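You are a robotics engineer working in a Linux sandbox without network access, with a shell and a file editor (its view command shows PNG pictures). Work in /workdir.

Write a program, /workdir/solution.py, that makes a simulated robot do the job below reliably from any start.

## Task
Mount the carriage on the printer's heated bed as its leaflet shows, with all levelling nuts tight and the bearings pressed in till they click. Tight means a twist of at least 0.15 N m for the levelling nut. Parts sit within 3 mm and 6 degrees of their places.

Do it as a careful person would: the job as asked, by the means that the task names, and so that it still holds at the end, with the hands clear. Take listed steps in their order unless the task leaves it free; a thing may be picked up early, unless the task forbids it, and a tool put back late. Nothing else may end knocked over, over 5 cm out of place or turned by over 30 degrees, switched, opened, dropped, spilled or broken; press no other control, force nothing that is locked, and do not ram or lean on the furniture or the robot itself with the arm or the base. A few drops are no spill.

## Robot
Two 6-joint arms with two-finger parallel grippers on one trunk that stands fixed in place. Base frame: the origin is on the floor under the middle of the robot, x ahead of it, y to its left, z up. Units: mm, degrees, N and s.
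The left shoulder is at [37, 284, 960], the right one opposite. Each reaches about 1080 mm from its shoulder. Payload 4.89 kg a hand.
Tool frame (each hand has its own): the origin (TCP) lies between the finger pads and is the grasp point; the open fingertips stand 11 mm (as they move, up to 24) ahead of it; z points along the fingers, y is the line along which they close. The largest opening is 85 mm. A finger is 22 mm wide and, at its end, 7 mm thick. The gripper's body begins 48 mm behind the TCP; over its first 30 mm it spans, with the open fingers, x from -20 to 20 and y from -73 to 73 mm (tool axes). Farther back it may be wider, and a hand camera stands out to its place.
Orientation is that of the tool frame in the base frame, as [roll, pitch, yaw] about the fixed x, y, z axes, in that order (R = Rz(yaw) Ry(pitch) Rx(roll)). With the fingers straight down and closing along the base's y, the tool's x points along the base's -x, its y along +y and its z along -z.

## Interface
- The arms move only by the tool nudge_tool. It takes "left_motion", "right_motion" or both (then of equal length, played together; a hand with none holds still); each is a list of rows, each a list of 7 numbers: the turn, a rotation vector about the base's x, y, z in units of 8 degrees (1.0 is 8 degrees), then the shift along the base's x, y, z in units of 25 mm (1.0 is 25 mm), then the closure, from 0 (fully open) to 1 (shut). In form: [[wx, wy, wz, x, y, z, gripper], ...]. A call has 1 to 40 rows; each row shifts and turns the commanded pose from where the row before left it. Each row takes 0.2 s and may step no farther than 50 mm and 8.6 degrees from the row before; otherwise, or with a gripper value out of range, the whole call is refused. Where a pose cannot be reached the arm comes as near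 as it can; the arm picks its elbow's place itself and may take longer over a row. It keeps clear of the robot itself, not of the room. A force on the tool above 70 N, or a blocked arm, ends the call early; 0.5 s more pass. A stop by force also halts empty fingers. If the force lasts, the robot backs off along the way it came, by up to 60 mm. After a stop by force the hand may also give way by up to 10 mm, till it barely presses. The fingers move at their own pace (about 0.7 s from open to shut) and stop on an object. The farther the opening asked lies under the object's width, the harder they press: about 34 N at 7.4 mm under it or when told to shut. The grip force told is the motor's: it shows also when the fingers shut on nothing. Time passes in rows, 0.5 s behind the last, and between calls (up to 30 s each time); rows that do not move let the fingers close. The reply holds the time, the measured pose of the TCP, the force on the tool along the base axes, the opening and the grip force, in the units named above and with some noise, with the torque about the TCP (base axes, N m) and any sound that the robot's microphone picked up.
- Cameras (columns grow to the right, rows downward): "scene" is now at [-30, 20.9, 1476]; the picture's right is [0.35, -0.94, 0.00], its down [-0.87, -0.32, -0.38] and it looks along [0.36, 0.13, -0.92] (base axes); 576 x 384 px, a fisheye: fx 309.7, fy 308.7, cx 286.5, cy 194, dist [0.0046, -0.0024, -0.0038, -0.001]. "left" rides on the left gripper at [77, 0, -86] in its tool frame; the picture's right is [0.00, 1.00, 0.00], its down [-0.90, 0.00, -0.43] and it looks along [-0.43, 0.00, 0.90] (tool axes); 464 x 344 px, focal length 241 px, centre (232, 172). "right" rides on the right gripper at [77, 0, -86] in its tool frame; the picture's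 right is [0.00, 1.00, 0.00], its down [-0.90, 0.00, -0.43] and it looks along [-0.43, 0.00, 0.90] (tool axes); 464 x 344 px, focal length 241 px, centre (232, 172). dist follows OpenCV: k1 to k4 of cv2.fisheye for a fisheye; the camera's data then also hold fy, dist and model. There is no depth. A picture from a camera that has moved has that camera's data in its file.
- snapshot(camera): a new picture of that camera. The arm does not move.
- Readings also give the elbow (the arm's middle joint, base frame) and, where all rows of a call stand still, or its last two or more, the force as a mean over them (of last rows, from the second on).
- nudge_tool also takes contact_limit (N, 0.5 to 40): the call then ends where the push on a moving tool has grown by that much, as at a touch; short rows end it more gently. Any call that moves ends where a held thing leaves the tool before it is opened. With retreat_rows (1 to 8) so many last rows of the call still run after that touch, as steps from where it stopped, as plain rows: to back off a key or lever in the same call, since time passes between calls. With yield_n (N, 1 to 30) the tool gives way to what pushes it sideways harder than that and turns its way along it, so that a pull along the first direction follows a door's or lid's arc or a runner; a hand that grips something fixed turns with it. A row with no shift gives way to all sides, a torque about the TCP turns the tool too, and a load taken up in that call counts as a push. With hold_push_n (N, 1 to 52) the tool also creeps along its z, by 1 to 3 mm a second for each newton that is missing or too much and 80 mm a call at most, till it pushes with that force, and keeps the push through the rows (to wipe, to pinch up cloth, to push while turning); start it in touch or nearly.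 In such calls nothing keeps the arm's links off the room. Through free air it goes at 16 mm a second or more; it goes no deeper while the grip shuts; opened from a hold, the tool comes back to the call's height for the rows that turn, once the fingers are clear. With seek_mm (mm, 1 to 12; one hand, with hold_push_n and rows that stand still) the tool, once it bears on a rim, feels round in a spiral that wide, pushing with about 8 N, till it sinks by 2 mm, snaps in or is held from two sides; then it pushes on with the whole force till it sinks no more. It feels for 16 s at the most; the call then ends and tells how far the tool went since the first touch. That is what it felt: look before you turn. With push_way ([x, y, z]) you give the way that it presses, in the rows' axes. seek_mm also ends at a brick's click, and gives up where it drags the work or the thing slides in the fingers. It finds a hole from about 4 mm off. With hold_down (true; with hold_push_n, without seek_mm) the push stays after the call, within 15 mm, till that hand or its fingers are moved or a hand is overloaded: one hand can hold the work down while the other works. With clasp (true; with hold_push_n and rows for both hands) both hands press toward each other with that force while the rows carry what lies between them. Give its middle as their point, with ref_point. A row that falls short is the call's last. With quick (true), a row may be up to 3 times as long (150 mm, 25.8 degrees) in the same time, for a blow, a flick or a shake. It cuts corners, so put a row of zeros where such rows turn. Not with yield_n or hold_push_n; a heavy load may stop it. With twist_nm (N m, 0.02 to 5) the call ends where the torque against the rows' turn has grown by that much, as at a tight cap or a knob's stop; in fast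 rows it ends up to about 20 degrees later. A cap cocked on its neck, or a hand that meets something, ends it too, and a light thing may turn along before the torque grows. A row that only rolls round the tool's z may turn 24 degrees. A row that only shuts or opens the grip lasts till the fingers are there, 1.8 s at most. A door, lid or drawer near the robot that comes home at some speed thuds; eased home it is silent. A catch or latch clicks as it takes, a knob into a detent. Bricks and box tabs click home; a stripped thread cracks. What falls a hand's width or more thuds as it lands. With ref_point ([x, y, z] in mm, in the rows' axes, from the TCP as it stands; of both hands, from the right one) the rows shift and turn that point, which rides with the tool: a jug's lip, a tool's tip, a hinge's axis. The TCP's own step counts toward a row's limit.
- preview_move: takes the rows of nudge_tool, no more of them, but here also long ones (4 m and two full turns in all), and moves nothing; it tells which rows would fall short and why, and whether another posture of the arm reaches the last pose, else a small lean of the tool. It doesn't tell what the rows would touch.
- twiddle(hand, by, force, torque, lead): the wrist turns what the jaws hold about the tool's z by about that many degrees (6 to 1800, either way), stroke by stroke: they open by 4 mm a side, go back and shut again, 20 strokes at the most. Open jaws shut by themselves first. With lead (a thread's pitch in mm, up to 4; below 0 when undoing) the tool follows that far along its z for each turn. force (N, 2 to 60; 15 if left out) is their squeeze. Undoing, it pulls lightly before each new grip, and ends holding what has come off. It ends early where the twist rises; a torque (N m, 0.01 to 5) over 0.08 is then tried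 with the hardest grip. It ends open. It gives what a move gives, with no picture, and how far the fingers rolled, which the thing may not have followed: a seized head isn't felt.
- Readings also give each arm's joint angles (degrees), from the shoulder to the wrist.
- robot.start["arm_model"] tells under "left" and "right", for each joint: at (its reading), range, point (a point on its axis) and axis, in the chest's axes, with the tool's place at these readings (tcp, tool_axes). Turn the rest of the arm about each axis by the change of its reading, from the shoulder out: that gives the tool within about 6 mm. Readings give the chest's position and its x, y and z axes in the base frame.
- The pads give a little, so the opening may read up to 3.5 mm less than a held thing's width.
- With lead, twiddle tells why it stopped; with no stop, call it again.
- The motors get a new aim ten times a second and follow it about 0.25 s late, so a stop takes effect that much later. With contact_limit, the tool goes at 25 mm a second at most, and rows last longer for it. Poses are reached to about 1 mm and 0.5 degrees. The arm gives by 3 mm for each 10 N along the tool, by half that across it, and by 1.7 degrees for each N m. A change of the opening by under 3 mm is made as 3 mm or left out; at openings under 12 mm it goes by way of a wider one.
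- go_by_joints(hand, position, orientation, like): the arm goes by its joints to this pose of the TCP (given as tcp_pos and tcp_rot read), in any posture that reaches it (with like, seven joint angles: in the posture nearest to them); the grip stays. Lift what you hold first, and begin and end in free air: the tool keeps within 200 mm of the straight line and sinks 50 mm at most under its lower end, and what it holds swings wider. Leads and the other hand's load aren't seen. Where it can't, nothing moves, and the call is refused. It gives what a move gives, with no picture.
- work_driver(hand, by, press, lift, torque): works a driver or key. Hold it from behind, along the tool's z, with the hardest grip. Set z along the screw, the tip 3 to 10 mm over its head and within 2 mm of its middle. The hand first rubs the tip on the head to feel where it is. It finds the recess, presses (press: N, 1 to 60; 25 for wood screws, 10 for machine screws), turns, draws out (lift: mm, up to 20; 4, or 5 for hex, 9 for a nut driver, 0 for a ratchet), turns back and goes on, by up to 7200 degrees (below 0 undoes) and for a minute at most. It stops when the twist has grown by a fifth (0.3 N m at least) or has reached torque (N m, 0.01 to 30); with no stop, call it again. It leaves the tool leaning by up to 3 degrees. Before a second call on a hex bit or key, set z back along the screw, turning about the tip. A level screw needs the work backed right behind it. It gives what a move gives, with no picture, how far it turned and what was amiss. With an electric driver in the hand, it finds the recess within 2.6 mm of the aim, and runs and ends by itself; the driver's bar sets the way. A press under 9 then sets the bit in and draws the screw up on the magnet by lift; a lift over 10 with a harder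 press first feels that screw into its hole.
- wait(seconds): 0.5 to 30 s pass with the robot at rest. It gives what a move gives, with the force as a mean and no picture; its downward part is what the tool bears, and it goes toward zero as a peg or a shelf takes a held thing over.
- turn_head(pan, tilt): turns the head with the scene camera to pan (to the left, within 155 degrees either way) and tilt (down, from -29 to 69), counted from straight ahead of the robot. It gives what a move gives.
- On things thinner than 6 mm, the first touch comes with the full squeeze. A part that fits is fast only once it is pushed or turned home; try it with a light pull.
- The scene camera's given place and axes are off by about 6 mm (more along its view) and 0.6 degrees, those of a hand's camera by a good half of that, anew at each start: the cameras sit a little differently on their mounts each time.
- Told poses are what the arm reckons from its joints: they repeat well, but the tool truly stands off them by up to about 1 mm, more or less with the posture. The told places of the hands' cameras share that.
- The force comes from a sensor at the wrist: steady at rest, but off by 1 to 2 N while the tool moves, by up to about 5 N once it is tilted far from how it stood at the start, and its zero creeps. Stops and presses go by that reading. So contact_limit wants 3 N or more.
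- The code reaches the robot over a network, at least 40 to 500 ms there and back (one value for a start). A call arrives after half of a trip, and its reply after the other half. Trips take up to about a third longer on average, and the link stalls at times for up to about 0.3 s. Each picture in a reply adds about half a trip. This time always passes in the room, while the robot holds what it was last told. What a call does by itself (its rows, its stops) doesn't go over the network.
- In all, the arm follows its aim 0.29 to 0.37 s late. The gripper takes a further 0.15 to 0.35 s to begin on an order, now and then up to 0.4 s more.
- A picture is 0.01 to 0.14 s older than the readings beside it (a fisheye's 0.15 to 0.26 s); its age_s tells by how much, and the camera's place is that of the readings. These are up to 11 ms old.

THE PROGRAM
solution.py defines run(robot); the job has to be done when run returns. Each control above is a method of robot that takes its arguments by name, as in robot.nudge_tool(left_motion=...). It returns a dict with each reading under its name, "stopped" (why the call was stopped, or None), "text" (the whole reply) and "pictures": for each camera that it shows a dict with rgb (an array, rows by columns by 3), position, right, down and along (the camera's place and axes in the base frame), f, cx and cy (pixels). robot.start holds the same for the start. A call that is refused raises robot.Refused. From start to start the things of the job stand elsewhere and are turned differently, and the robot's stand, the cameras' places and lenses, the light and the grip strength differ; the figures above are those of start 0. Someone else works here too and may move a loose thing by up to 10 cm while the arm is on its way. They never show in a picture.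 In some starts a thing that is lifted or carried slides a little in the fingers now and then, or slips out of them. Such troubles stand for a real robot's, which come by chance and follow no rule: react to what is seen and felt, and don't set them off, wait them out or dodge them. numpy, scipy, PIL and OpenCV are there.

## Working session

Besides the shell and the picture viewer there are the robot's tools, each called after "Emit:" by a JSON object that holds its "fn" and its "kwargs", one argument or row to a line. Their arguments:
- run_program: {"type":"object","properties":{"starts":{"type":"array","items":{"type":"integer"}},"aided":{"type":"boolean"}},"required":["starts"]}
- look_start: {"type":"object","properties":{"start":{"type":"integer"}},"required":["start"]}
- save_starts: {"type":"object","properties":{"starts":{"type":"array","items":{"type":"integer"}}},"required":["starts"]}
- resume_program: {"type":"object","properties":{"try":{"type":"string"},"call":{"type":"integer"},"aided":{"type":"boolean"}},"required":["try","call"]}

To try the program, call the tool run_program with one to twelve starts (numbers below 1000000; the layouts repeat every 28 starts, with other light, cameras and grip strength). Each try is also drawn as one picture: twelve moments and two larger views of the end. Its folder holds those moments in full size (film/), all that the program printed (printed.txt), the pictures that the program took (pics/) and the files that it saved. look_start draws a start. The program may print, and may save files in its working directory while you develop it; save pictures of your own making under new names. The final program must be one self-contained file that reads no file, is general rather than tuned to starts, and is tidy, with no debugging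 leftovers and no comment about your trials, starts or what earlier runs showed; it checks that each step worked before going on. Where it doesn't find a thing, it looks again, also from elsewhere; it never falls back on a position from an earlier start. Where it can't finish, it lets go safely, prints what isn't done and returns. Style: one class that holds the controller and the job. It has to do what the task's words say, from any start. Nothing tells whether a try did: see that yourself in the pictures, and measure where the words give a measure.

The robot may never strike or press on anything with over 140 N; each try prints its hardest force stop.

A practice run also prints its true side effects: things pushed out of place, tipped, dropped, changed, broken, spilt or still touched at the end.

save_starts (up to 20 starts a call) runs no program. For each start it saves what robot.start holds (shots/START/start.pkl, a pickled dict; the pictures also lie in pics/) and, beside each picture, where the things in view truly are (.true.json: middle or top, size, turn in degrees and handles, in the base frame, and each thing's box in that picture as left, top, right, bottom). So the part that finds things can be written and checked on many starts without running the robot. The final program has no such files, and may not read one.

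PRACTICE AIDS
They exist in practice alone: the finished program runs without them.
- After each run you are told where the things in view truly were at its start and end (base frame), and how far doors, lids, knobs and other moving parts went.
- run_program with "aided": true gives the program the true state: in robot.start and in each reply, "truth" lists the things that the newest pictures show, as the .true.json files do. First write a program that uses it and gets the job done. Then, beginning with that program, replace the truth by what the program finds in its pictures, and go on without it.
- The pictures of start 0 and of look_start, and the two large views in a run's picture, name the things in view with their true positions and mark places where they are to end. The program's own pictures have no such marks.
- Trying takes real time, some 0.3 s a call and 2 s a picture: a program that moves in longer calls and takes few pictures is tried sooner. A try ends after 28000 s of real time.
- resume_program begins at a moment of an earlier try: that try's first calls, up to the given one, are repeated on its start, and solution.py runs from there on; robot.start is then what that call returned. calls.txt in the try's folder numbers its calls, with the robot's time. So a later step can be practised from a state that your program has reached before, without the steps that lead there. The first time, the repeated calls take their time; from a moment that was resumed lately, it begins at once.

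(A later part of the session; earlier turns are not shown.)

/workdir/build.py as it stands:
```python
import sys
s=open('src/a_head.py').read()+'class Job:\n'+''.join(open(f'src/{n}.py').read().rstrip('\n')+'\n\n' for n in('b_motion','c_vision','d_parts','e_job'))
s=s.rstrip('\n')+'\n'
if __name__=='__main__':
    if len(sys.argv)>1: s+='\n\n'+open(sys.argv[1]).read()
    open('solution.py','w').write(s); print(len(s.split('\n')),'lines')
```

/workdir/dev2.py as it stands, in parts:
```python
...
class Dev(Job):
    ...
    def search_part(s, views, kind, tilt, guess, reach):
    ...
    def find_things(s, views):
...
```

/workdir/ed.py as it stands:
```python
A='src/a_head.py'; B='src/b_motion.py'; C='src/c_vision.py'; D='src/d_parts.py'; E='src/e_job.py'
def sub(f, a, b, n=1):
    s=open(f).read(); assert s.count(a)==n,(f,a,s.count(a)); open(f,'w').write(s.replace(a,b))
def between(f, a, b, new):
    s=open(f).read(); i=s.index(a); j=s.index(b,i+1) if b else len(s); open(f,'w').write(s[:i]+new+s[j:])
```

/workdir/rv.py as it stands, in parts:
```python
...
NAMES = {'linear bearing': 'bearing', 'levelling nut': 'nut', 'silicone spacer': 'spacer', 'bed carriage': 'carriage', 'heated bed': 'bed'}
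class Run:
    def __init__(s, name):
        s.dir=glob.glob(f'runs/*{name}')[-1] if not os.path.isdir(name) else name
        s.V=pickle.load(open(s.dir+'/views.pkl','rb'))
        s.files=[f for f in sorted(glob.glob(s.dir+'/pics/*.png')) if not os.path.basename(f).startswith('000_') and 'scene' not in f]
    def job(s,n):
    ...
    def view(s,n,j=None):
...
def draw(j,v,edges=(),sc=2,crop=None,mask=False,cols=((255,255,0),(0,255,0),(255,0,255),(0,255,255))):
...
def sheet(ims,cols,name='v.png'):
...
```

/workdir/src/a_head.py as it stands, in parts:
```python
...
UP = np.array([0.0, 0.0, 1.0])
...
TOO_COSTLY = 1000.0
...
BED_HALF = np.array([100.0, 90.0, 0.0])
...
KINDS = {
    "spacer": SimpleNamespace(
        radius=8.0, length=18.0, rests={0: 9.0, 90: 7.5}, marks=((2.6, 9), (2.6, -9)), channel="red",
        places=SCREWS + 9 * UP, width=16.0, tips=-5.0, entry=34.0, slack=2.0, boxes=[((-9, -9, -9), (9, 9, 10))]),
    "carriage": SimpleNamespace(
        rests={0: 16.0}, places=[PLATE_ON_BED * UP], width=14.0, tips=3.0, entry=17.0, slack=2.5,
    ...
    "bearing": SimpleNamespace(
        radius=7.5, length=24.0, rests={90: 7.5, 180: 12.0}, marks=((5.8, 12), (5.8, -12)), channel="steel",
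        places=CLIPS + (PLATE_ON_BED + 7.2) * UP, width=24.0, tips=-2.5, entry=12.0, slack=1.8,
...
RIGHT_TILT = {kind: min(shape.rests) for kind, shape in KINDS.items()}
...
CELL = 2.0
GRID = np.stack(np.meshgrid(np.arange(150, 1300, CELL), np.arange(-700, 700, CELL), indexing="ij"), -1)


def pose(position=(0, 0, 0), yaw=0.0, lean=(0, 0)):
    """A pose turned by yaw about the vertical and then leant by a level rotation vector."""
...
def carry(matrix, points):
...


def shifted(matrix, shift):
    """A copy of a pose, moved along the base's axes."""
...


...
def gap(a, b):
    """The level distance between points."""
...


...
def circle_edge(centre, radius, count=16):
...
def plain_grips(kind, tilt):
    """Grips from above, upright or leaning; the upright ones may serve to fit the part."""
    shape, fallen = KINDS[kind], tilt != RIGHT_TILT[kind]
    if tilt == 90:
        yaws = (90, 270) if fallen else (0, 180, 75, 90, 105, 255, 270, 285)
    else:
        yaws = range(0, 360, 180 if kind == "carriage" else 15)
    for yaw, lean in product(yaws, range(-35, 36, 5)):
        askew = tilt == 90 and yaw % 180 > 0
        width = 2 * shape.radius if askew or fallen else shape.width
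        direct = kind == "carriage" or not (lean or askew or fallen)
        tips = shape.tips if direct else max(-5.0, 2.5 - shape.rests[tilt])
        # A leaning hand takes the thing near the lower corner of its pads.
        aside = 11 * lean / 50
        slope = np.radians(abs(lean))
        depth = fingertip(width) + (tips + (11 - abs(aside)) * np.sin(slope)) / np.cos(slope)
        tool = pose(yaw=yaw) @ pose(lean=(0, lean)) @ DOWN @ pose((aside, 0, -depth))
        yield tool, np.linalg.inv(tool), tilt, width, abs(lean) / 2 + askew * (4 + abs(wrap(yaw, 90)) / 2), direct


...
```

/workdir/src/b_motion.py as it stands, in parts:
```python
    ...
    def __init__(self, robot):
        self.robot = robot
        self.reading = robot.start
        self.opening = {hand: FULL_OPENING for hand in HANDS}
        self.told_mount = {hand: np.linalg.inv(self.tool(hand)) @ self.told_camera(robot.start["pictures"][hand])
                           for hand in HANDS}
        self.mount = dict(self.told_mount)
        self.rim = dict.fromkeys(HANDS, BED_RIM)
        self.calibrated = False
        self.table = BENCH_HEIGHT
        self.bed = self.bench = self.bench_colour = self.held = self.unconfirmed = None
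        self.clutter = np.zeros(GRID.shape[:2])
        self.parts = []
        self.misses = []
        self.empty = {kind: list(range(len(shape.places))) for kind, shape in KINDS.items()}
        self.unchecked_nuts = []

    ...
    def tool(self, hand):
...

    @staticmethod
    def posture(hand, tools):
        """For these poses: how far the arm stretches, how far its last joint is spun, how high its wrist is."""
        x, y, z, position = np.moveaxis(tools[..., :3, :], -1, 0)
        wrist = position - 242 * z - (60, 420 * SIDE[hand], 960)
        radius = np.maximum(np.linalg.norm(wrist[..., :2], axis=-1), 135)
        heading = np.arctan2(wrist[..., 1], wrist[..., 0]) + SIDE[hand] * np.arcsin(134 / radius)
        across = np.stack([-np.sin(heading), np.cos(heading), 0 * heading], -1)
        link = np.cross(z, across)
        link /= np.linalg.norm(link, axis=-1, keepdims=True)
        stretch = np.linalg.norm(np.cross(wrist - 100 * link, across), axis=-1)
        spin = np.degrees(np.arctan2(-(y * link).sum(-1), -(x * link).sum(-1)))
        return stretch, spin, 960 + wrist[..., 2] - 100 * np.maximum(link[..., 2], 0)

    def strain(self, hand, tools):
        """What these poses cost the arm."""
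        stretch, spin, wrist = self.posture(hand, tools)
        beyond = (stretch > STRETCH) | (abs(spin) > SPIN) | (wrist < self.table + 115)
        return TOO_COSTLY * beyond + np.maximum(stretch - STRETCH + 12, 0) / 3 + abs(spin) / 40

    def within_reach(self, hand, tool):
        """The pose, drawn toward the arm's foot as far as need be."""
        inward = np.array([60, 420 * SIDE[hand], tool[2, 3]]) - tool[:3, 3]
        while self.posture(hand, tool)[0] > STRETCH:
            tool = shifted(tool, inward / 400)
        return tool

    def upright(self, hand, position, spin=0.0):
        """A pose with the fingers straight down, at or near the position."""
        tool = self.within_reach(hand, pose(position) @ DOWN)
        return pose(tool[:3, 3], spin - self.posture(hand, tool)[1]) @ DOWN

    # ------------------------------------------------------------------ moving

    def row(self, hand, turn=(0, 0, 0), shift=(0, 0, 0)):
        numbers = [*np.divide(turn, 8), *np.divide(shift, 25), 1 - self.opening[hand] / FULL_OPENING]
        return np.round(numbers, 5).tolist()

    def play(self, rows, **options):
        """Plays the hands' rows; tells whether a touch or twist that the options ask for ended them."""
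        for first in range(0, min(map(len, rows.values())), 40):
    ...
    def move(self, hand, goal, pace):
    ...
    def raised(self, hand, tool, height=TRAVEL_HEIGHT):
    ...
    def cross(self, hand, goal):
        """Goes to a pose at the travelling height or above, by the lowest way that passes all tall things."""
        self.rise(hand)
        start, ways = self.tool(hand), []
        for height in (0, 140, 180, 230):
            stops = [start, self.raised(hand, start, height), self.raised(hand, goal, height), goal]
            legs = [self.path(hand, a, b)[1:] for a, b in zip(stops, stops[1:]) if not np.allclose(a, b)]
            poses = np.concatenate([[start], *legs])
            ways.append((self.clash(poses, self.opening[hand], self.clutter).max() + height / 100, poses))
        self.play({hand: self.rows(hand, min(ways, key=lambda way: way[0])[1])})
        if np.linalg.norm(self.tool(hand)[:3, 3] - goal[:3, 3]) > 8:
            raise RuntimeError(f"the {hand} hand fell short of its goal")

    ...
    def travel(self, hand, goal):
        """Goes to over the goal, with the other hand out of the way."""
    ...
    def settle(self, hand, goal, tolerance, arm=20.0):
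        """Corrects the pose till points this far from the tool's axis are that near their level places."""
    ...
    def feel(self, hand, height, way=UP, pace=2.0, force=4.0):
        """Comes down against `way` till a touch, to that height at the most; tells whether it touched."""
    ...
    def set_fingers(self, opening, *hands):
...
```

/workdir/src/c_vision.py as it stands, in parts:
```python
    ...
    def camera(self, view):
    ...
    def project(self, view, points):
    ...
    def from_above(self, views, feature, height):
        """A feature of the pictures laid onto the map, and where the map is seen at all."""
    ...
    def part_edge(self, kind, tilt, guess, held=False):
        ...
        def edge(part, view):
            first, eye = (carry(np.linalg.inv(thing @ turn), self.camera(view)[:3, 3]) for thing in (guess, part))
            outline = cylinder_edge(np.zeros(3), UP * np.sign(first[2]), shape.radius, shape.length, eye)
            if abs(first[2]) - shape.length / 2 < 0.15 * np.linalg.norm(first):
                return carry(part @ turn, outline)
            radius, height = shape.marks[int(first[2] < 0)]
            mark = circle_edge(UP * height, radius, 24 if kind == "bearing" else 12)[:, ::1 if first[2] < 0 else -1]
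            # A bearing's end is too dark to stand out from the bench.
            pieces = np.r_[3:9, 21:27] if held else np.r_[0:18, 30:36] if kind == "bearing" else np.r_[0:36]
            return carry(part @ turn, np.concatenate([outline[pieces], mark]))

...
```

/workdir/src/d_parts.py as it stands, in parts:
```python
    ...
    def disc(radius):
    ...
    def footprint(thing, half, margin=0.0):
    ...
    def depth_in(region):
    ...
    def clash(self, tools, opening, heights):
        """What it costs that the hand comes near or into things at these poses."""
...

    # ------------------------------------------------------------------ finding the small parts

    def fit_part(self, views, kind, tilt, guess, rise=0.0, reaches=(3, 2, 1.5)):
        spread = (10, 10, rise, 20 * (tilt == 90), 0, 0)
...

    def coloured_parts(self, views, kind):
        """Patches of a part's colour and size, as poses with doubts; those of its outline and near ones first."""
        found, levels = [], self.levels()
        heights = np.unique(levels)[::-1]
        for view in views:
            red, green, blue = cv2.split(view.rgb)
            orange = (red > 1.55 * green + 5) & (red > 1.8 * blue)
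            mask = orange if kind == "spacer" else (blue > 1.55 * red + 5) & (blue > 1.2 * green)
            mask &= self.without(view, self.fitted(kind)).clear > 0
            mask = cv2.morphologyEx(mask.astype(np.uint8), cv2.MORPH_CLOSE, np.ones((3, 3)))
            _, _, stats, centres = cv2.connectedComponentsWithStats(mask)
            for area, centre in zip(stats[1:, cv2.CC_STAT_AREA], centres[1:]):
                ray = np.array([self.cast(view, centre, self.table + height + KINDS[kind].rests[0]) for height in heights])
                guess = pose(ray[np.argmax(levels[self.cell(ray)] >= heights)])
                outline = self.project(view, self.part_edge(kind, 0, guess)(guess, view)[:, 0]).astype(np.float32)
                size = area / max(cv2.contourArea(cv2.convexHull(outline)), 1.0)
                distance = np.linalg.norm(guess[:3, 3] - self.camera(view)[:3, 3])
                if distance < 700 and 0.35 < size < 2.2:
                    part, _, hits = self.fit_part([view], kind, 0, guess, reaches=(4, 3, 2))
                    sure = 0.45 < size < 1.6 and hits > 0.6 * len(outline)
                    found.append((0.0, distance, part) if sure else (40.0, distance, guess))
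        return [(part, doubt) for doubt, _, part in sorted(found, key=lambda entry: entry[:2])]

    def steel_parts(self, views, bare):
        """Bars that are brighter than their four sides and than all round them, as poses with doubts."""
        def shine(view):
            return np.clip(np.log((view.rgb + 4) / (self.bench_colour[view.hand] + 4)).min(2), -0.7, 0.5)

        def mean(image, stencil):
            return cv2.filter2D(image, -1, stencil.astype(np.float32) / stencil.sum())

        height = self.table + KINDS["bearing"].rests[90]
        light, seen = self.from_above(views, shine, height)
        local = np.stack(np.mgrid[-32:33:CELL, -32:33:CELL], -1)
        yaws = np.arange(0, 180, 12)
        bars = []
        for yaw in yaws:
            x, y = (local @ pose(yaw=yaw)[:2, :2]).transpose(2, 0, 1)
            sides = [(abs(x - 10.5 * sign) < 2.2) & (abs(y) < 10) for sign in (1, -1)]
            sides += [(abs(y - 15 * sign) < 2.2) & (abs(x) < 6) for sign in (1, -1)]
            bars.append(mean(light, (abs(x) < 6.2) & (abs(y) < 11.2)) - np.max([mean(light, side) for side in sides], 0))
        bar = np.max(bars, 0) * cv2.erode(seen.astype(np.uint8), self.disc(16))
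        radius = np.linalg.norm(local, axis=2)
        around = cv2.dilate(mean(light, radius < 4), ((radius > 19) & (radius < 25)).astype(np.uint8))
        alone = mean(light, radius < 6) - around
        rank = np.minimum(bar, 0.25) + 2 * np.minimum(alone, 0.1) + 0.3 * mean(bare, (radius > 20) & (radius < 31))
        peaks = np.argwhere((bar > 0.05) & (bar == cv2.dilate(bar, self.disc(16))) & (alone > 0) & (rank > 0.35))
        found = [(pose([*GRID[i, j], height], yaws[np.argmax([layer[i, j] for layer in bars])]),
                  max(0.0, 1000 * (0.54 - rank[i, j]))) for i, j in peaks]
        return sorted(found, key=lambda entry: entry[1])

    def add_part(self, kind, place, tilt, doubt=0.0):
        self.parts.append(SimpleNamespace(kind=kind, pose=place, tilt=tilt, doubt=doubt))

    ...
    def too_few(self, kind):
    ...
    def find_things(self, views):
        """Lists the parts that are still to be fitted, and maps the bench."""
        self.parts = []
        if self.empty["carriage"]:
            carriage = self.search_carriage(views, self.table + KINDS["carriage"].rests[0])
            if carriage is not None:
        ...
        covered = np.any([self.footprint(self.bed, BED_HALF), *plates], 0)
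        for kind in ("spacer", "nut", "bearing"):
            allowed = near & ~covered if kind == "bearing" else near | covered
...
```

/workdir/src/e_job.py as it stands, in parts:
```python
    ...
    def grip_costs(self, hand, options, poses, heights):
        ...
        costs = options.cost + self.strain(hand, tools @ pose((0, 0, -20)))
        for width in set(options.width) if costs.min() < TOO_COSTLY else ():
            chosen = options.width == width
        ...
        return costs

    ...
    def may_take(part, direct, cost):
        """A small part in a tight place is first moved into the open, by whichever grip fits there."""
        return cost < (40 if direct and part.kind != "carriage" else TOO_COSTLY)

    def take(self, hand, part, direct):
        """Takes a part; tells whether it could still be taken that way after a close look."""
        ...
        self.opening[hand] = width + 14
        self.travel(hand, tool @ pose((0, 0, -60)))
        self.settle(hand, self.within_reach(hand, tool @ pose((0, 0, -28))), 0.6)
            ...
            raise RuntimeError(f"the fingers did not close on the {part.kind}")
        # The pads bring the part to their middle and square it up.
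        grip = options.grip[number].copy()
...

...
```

View /workdir/v.png

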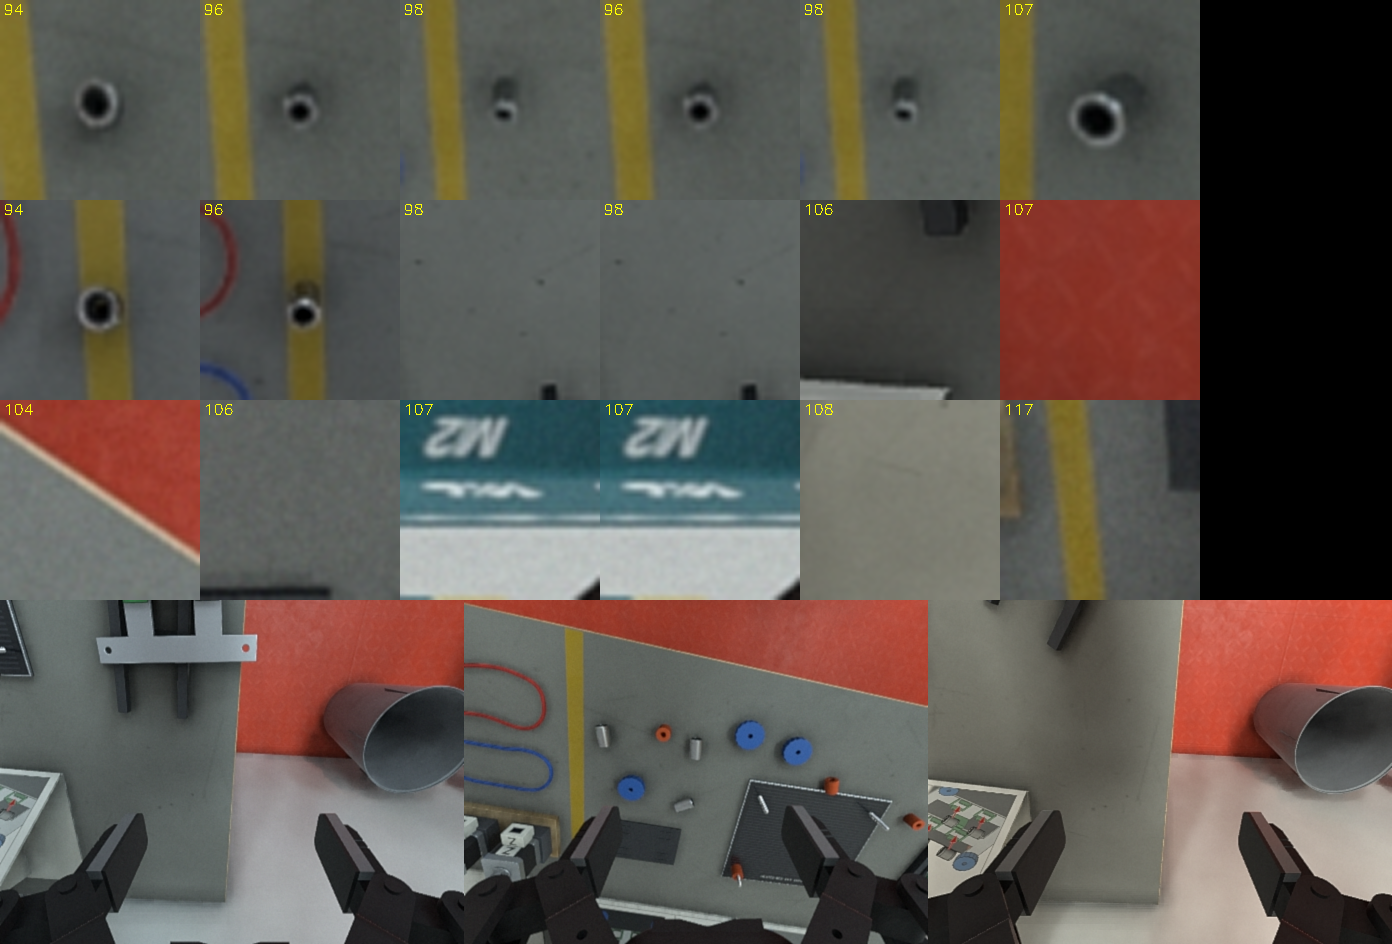

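```bash
cd /workdir && sed -i "s|sorted(glob.glob(s.dir+'/pics/\*.png'))|sorted(glob.glob(s.dir+'/pics/*.png'),key=lambda f:int(os.path.basename(f).split('_')[0]))|" rv.py && python3 - <<'EOF'
from rv import *
R=Run('027_start97'); R3=Run('027_start103')
sheet([draw(R.job(n),R.view(n),sc=1) for n in (113,114)]+[draw(R3.job(206),R3.view(206),sc=1)],3)
EOF
```

```text
(no output)
```

View /workdir/v.png

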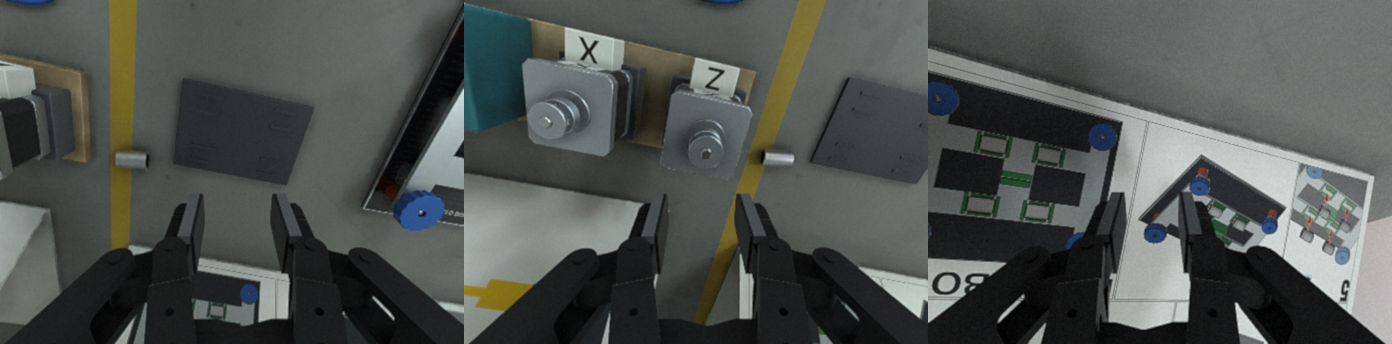

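```bash
cd /workdir && cat > t39.py <<'EOF'
from rv import *
def rings(j,views):
    def shine(view): return np.clip(np.log((view.rgb + 4) / (j.bench_colour[view.hand] + 4)).min(2), -0.7, 0.5)
    def mean(image, stencil): return cv2.filter2D(image, -1, stencil.astype(np.float32) / stencil.sum())
    light,_=j.from_above(views,shine,j.table+24)
    local = np.stack(np.mgrid[-32:33:CELL, -32:33:CELL], -1); r=np.linalg.norm(local,axis=2); a=np.arctan2(local[...,0],local[...,1])
    arcs=[mean(light,(abs(r-6.8)<1.3)&(np.cos(a-b)>0.7)) for b in np.arange(4)*np.pi/2]
    ring=np.min(arcs,0)-mean(light,r<3)
    bare,_=j.from_above(views,j.bare,j.table)
    return ring,mean(bare,(r>20)&(r<31)),mean(light,r<3)
for name,p,t0 in (('027_start97',(702,-266,752),1267),('027_start100',(750,-252,752),1405),('027_start103',(701,-208,752),1428)):
    R=Run(name); ns=[n for n,V in enumerate(R.V) if V['time']>t0]; k=0
    while R.V[ns[k]]['tag'].startswith(('survey','close')): k+=1
    for use in (ns[:6],ns[:k]):
        j=R.job(ns[k]); j.misses=[]; vs=[R.view(n,j) for n in use]; j.find_things(vs); ring,bare,core=rings(j,vs)
        near=(j.depth_in(~j.bench)<70)&~j.footprint(j.bed,BED_HALF)
        pk=np.argwhere((ring>0.2)&(ring==cv2.dilate(ring,j.disc(16)))&near); pk=sorted(pk,key=lambda q:-ring[tuple(q)])[:4]
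        print(name[-3:],len(use),*['| e%.0f ring %.2f bare %.2f core %.2f'%(gap(GRID[tuple(q)],p),ring[tuple(q)],bare[tuple(q)],core[tuple(q)]) for q in pk])
    ds=sorted(ns[:k],key=lambda n:np.linalg.norm(j.camera(R.view(n,j))[:3,3]-p))
    for n in ds[:3]:
        v=R.view(n,j); u=j.project(v,np.array(p,float))
        if 15<u[0]<449 and 15<u[1]<329 and v.clear[int(u[1]),int(u[0])]:
            sc=[j.search_part([v],'bearing',t,pose([*p[:2],j.table+h]),8)[1] for t,h in((90,7.5),(180,12))]
            j2=R.job(ns[k]); j2.part_edge=lambda *a:(lambda part,view:carry(part,np.concatenate([circle_edge(12*UP,7.5,24),circle_edge(12*UP,5.2,24)[:,::-1]])))
            print('   view',n,np.array(sc),'two circles %.2f'%j2.search_part([v],'bearing',180,pose([*p[:2],j.table+12]),8)[1])
EOF
python3 t39.py
```

```text
t97 6 | e0 ring 0.45 bare 0.84 core -0.66 | e664 ring 0.30 bare 0.05 core -0.69 | e571 ring 0.25 bare 0.10 core -0.17 | e586 ring 0.23 bare 0.12 core -0.16
t97 17 | e0 ring 0.57 bare 0.88 core -0.69 | e664 ring 0.29 bare 0.19 core -0.68 | e377 ring 0.25 bare 0.09 core -0.32 | e355 ring 0.24 bare 0.09 core -0.23
   view 107 [0.33 0.37] two circles 0.87
100 6 | e682 ring 0.32 bare 0.06 core -0.26 | e395 ring 0.29 bare 0.08 core -0.27 | e2 ring 0.25 bare 0.65 core -0.69 | e424 ring 0.22 bare 0.00 core -0.66
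100 16 | e2 ring 0.39 bare 0.70 core -0.70 | e399 ring 0.36 bare 0.06 core -0.27 | e362 ring 0.29 bare 0.11 core -0.43 | e631 ring 0.27 bare 0.03 core -0.04
   view 107 [0.4  0.67] two circles 0.94
   view 106 [0.58 0.63] two circles 0.87
103 6 | e1 ring 0.38 bare 0.95 core -0.65 | e607 ring 0.32 bare 0.01 core -0.17 | e582 ring 0.23 bare 0.02 core -0.15
103 17 | e1 ring 0.43 bare 0.95 core -0.68 | e366 ring 0.25 bare 0.30 core -0.42 | e350 ring 0.25 bare 0.29 core -0.40
   view 117 [0.32 0.41] two circles 0.83
```

```bash
cd /workdir && python3 - <<'EOF'
from ed import *
sub(A,'''    if tilt == 90:
        yaws = (90, 270) if fallen else (0, 180, 75, 90, 105, 255, 270, 285)
    else:
        yaws = range(0, 360, 180 if kind == "carriage" else 15)
''','''    yaws = {("carriage", 0): (0, 180), ("nut", 90): (90, 270),
            ("bearing", 90): (0, 180, 75, 90, 105, 255, 270, 285)}.get((kind, tilt), range(0, 360, 15))
''')
sub(C,'''            # A bearing's end is too dark to stand out from the bench.
            pieces''','''            # Of a bearing, only what faces upward stands out from the bench.
            if kind == "bearing" and tilt == 180:
                return carry(part @ turn, np.concatenate([circle_edge(UP * height, shape.radius, 24)[:, ::-1], mark]))
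            pieces''')
sub(A,'marks=((5.8, 12), (5.8, -12))','marks=((5.8, 12), (5.5, -12))',1) if False else None
sub(B,"        self.misses = []\n","        self.misses = []\n        self.bumps = []\n")
between(B,'''            ways.append((self.clash''','''        if np.linalg.norm(self.tool(hand)[:3, 3] - goal''','''            costs = self.clash(poses, self.opening[hand], self.clutter)
            ways.append((costs.max() + height / 100, self.rows(hand, poses), np.flatnonzero(costs[1:] > 12)))
        _, rows, risky = min(ways, key=lambda way: way[0])
        first, last = (risky[0], risky[-1] + 2) if len(risky) else (0, 0)
        self.play({hand: rows[:first]})
        if self.play({hand: rows[first:last]}, contact_limit=12):
            self.move(hand, shifted(poses_back, 0), pace=20)
        self.play({hand: rows[last:]})
''')
sub(B,'''            self.move(hand, shifted(poses_back, 0), pace=20)
''','''            self.move(hand, self.raised(hand, shifted(self.tool(hand), 60 * UP)), pace=20)
            raise RuntimeError(f"the {hand} hand met something on its way")
''')
sub(B,'''        """Goes to a pose at the travelling height or above, by the lowest way that passes all tall things."""''',
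'''        """Goes to a pose at the travelling height or above, by the lowest way that passes all tall things, and
        feels its way where it comes near them."""''')
between(D,'    def steel_parts(','    def add_part(','''    @staticmethod
    def mean(image, stencil):
        return cv2.filter2D(image.astype(np.float32), -1, stencil.astype(np.float32) / stencil.sum())

    def peaks(self, image, allowed):
        return map(tuple, np.argwhere(allowed & (image == cv2.dilate(image, self.disc(16)))))

    def shine(self, view):
        return np.clip(np.log((view.rgb + 4) / (self.bench_colour[view.hand] + 4)).min(2), -0.7, 0.5)

    def lying_bearings(self, views, openness):
        """Bars that are brighter than their four sides and than all round them."""
        height = self.table + KINDS["bearing"].rests[90]
        light, seen = self.from_above(views, self.shine, height)
        yaws = np.arange(0, 180, 12)
        bars = []
        for yaw in yaws:
            x, y = (PATCH @ pose(yaw=yaw)[:2, :2]).transpose(2, 0, 1)
            sides = [(abs(x - 10.5 * sign) < 2.2) & (abs(y) < 10) for sign in (1, -1)]
            sides += [(abs(y - 15 * sign) < 2.2) & (abs(x) < 6) for sign in (1, -1)]
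            beside = np.max([self.mean(light, side) for side in sides], 0)
            bars.append(self.mean(light, (abs(x) < 6.2) & (abs(y) < 11.2)) - beside)
        bar = np.max(bars, 0) * cv2.erode(seen.astype(np.uint8), self.disc(16))
        around = cv2.dilate(self.mean(light, RADII < 4), ((RADII > 19) & (RADII < 25)).astype(np.uint8))
        alone = self.mean(light, RADII < 6) - around
        rank = np.minimum(bar, 0.25) + 2 * np.minimum(alone, 0.1) + 0.3 * openness
        return [(pose([*GRID[cell], height], yaws[np.argmax([layer[cell] for layer in bars])]), 90,
                 max(0.0, 1000 * (0.54 - rank[cell])))
                for cell in self.peaks(bar, (bar > 0.05) & (alone > 0) & (rank > 0.35))]

    def standing_bearings(self, views, openness):
        """Bright rings round black middles."""
        height = self.table + KINDS["bearing"].rests[180]
        light, _ = self.from_above(views, self.shine, height + KINDS["bearing"].length / 2)
        arcs = [(abs(RADII - 6.8) < 1.3) & (PATCH @ way > 0.7 * RADII) for way in ((1, 0), (0, 1), (-1, 0), (0, -1))]
        middle = self.mean(light, RADII < 3)
        ring = np.min([self.mean(light, arc) for arc in arcs], 0) - middle
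        return [(pose([*GRID[cell], height]), 180, max(0.0, 300 * (0.35 - ring[cell])))
                for cell in self.peaks(ring, (ring > 0.17) & (middle < -0.45) & (openness > 0.4))]

''')
sub(A,'''np.arange(-700, 700, CELL), indexing="ij"), -1)
''','''np.arange(-700, 700, CELL), indexing="ij"), -1)
PATCH = np.stack(np.mgrid[-32:33:CELL, -32:33:CELL], -1)
RADII = np.linalg.norm(PATCH, axis=2)
''')
sub(D,'''    def coloured_parts(self, views, kind):
        """Patches of a part's colour and size, as poses with doubts; those of its outline and near ones first."""''',
'''    def coloured_parts(self, views, kind, openness):
        """Patches of a part's colour and size, the nearest sightings first; in doubt if their outline is another."""''')
sub(D,'''                    found.append((0.0, distance, part) if sure else (40.0, distance, guess))
        return [(part, doubt) for doubt, _, part in sorted(found, key=lambda entry: entry[:2])]
''','''                    doubt = 0.0 if sure else 120 - 100 * openness[self.cell(guess[:3, 3])]
                    found.append((distance, (part if sure else guess, 0, doubt)))
        return [sighting for _, sighting in sorted(found, key=lambda entry: entry[0])]
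''')
between(D,'''        for kind in ("spacer", "nut", "bearing"):''','''        tape = ''','''        openness, support = (self.mean(layer, (RADII > 20) & (RADII < 31)) for layer in (bare, self.bench))
        sightings = {kind: self.coloured_parts(views, kind, support) for kind in ("spacer", "nut")}
        sightings["bearing"] = self.lying_bearings(views, openness) + self.standing_bearings(views, openness)
        for kind, found in sightings.items():
            allowed = near & ~covered if kind == "bearing" else near | covered
            for place, tilt, doubt in sorted(found, key=lambda sighting: sighting[2]):
                new = all(gap(place[:3, 3], part.pose[:3, 3]) > 15 for part in self.parts if part.kind != "carriage")
                if new and allowed[self.cell(place[:3, 3])] and (not doubt or self.too_few(kind)):
                    self.add_part(kind, place, tilt, doubt)
''')
sub(D,'''    # ------------------------------------------------------------------ finding the small parts
''','''    # ------------------------------------------------------------------ finding the small parts
    # A sighting is a part's pose, its tilt and a doubt, which is 0 where it is sure.
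''')
sub(E,'''        for width in set(options.width) if costs''','''        for bump in self.bumps:
            alike = (abs(tools[..., :3, 1] @ bump[:3, 1]) > 0.9) & (tools[..., :3, 2] @ bump[:3, 2] > 0.95)
            costs += 60 * alike * (gap(tools[..., :3, 3], bump[:3, 3]) < 25)
        for width in set(options.width) if costs''')
sub(E,'''        return cost < (40 if direct and part.kind != "carriage" else TOO_COSTLY)
''','''        return cost < (TOO_COSTLY if part.kind == "carriage" else 40 if direct else 200)
''')
between(E,'''        self.travel(hand, tool @ pose((0, 0, -60)))''','''        # The pads bring''','''        self.reach_for(hand, tool)
        self.set_fingers(width - 8, hand)
        if not width - 4 < self.width(hand) < width + (2 if direct else 9):
            raise RuntimeError(f"the fingers did not close on the {part.kind}")
''')
sub(E,'''    def take(self, hand, part, direct):''','''    def reach_for(self, hand, tool):
        """Feels its way down to a grip; one that is blocked is avoided from then on."""
        before = self.within_reach(hand, tool @ pose((0, 0, -28)))
        self.travel(hand, before)
        if not self.feel(hand, before[2, 3], pace=5, force=8):
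            self.settle(hand, before, 0.6)
            self.feel(hand, tool[2, 3], way=-tool[:3, 2], pace=3.5, force=5)
        if self.height(hand) > tool[2, 3] + 2.5:
            self.bumps.append(tool)
            raise RuntimeError("the hand met something beside the part")

    def take(self, hand, part, direct):''')
EOF
sed -n '/def cross/,/def park/p' src/b_motion.py
cat > t40.py <<'EOF'
from rv import *
import re
for name in sys.argv[1:]:
    R=Run(name); k=0; V=R.V
    while k<len(V):
        if not V[k]['tag'].startswith('survey'): k+=1; continue
        e=k+6
        while e<len(V) and V[e]['tag'].startswith(('close','calib')): e+=1
        if e>=len(V): break
        j=R.job(e); j.misses=[]; out=[]
        j.parts=[]; T=[t for v in V[k:e] for t in v['truth'] if t['name'] in NAMES]
        first=[n for n in range(k,e) if not V[n]['tag'].startswith('close')]
        j.find_things([R.view(n,j) for n in first])
        if any(map(j.too_few,KINDS)): out.append('CLOSE'); j.find_things([R.view(n,j) for n in range(k,e)])
        for p in j.parts:
            d=min([gap(t['centre'],p.pose[:3,3]) for t in T if NAMES[t['name']]==p.kind]+[999])
            if d>8 or p.doubt or p.tilt!=RIGHT_TILT[p.kind]: out.append('%s%s%s?%.0f'%(p.kind[0],'^' if p.tilt!=RIGHT_TILT[p.kind] else '','=' if d<=8 else p.pose[:2,3].astype(int),p.doubt))
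        miss={kd:len(j.empty[kd])-sum(p.kind==kd and min([gap(t['centre'],p.pose[:3,3]) for t in T if NAMES[t['name']]==kd]+[999])<12 for p in j.parts) for kd in KINDS}
        print(name[-3:],k,*out,*['MISSING %s %d'%(a,b) for a,b in miss.items() if b],flush=True)
        k=e
        if sum(1 for n in range(k) if V[n]['tag'].startswith('survey'))>=6*5: break
EOF
(OMP_NUM_THREADS=1 python3 t40.py 027_start96 027_start97 027_start98 027_start99 > m1.txt 2>&1 &  OMP_NUM_THREADS=1 python3 t40.py 027_start100 027_start102 027_start103 026_start93 > m2.txt 2>&1; wait); cat m1.txt m2.txt | cut -c1-250
```

```text
    def cross(self, hand, goal):
        """Goes to a pose at the travelling height or above, by the lowest way that passes all tall things, and
        feels its way where it comes near them."""
        self.rise(hand)
        start, ways = self.tool(hand), []
        for height in (0, 140, 180, 230):
            stops = [start, self.raised(hand, start, height), self.raised(hand, goal, height), goal]
            legs = [self.path(hand, a, b)[1:] for a, b in zip(stops, stops[1:]) if not np.allclose(a, b)]
            poses = np.concatenate([[start], *legs])
            costs = self.clash(poses, self.opening[hand], self.clutter)
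            ways.append((costs.max() + height / 100, self.rows(hand, poses), np.flatnonzero(costs[1:] > 12)))
        _, rows, risky = min(ways, key=lambda way: way[0])
        first, last = (risky[0], risky[-1] + 2) if len(risky) else (0, 0)
        self.play({hand: rows[:first]})
        if self.play({hand: rows[first:last]}, contact_limit=12):
            self.move(hand, self.raised(hand, shifted(self.tool(hand), 60 * UP)), pace=20)
            raise RuntimeError(f"the {hand} hand met something on its way")
        self.play({hand: rows[last:]})
        if np.linalg.norm(self.tool(hand)[:3, 3] - goal[:3, 3]) > 8:
            raise RuntimeError(f"the {hand} hand fell short of its goal")

    def park(self, hand):
t96 0 CLOSE
t96 28
t96 36
t96 48 CLOSE s=?47 s[878 347]?77 s[751 348]?77 s[856 349]?79
t96 70 CLOSE s=?47 s[748 346]?74 s[854 347]?77 s[879 347]?77
t97 0
t97 18 CLOSE s=?20 s[937 353]?86
t97 63
t97 93 b^=?0
t97 115 b^=?0
t98 0 b[ 756 -230]?0
t98 18 CLOSE s=?39 s[365 153]?78
t98 42 CLOSE
t98 73 CLOSE
t98 109 b[664 320]?0 MISSING bearing 1
t99 0
t99 22 CLOSE s=?52 s[789 393]?76 s[ 758 -310]?120
t99 45 CLOSE s=?51 s[ 748 -296]?120
t99 68 CLOSE s=?51 s[789 393]?76
t99 89 CLOSE s=?51 s[790 393]?75 s[ 758 -310]?120
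100 0
100 28
100 61
100 93 CLOSE b^=?0
100 117 CLOSE b^=?0
102 0
102 24 CLOSE s=?38 s[ 726 -393]?120
102 65
102 93
103 0
103 18
103 45
103 53
103 63
t93 0 c[795 171]?0 s[685 192]?0 s[673  84]?0 b[ 744 -184]?0 b[ 886 -124]?0
t93 6 c[795 171]?0 s[685 192]?0 s[673  85]?0 b[ 744 -184]?0 b[ 888 -124]?0
t93 12
t93 34
t93 50
```

```bash
cd /workdir && ls && wc -l src/*.py && cat build.py
```

```text
att.py
build.py
cal.pkl
crop.py
data.py
dev.py
dev2.py
ed.py
geo.py
lg.py
lib.py
m1.txt
m2.txt
mkexp.py
mock.py
pics
prog.py
reach.py
res.pkl
runs
rv.py
sh.py
sheet.py
shots
solution.py
spoil.py
src
src_026
st.py
start0
summ.py
t1.py
t10.py
t11.py
t12.py
t13.py
t14.py
t15.py
t16.py
t17.py
t18.py
t19.py
t2.py
t20.py
t21.py
t22.py
t23.py
t24.py
t25.py
t26.py
t27.py
t28.py
t29.py
t3.py
t30.py
t31.py
t32.py
t33.py
t34.py
t35.py
t36.py
t37.py
t38.py
t39.py
t4.py
t40.py
t5.py
t6.py
t7.py
t8.py
t9.py
tr.py
v.png
v1.png
v2.png
v3.png
vt.py
x1.py
x2.py
x3.py
  222 src/a_head.py
  167 src/b_motion.py
  251 src/c_vision.py
  218 src/d_parts.py
  542 src/e_job.py
 1400 total
import sys
s=open('src/a_head.py').read()+'class Job:\n'+''.join(open(f'src/{n}.py').read().rstrip('\n')+'\n\n' for n in('b_motion','c_vision','d_parts','e_job'))
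s=s.rstrip('\n')+'\n'
if __name__=='__main__':
    if len(sys.argv)>1: s+='\n\n'+open(sys.argv[1]).read()
    open('solution.py','w').write(s); print(len(s.split('\n')),'lines')
```

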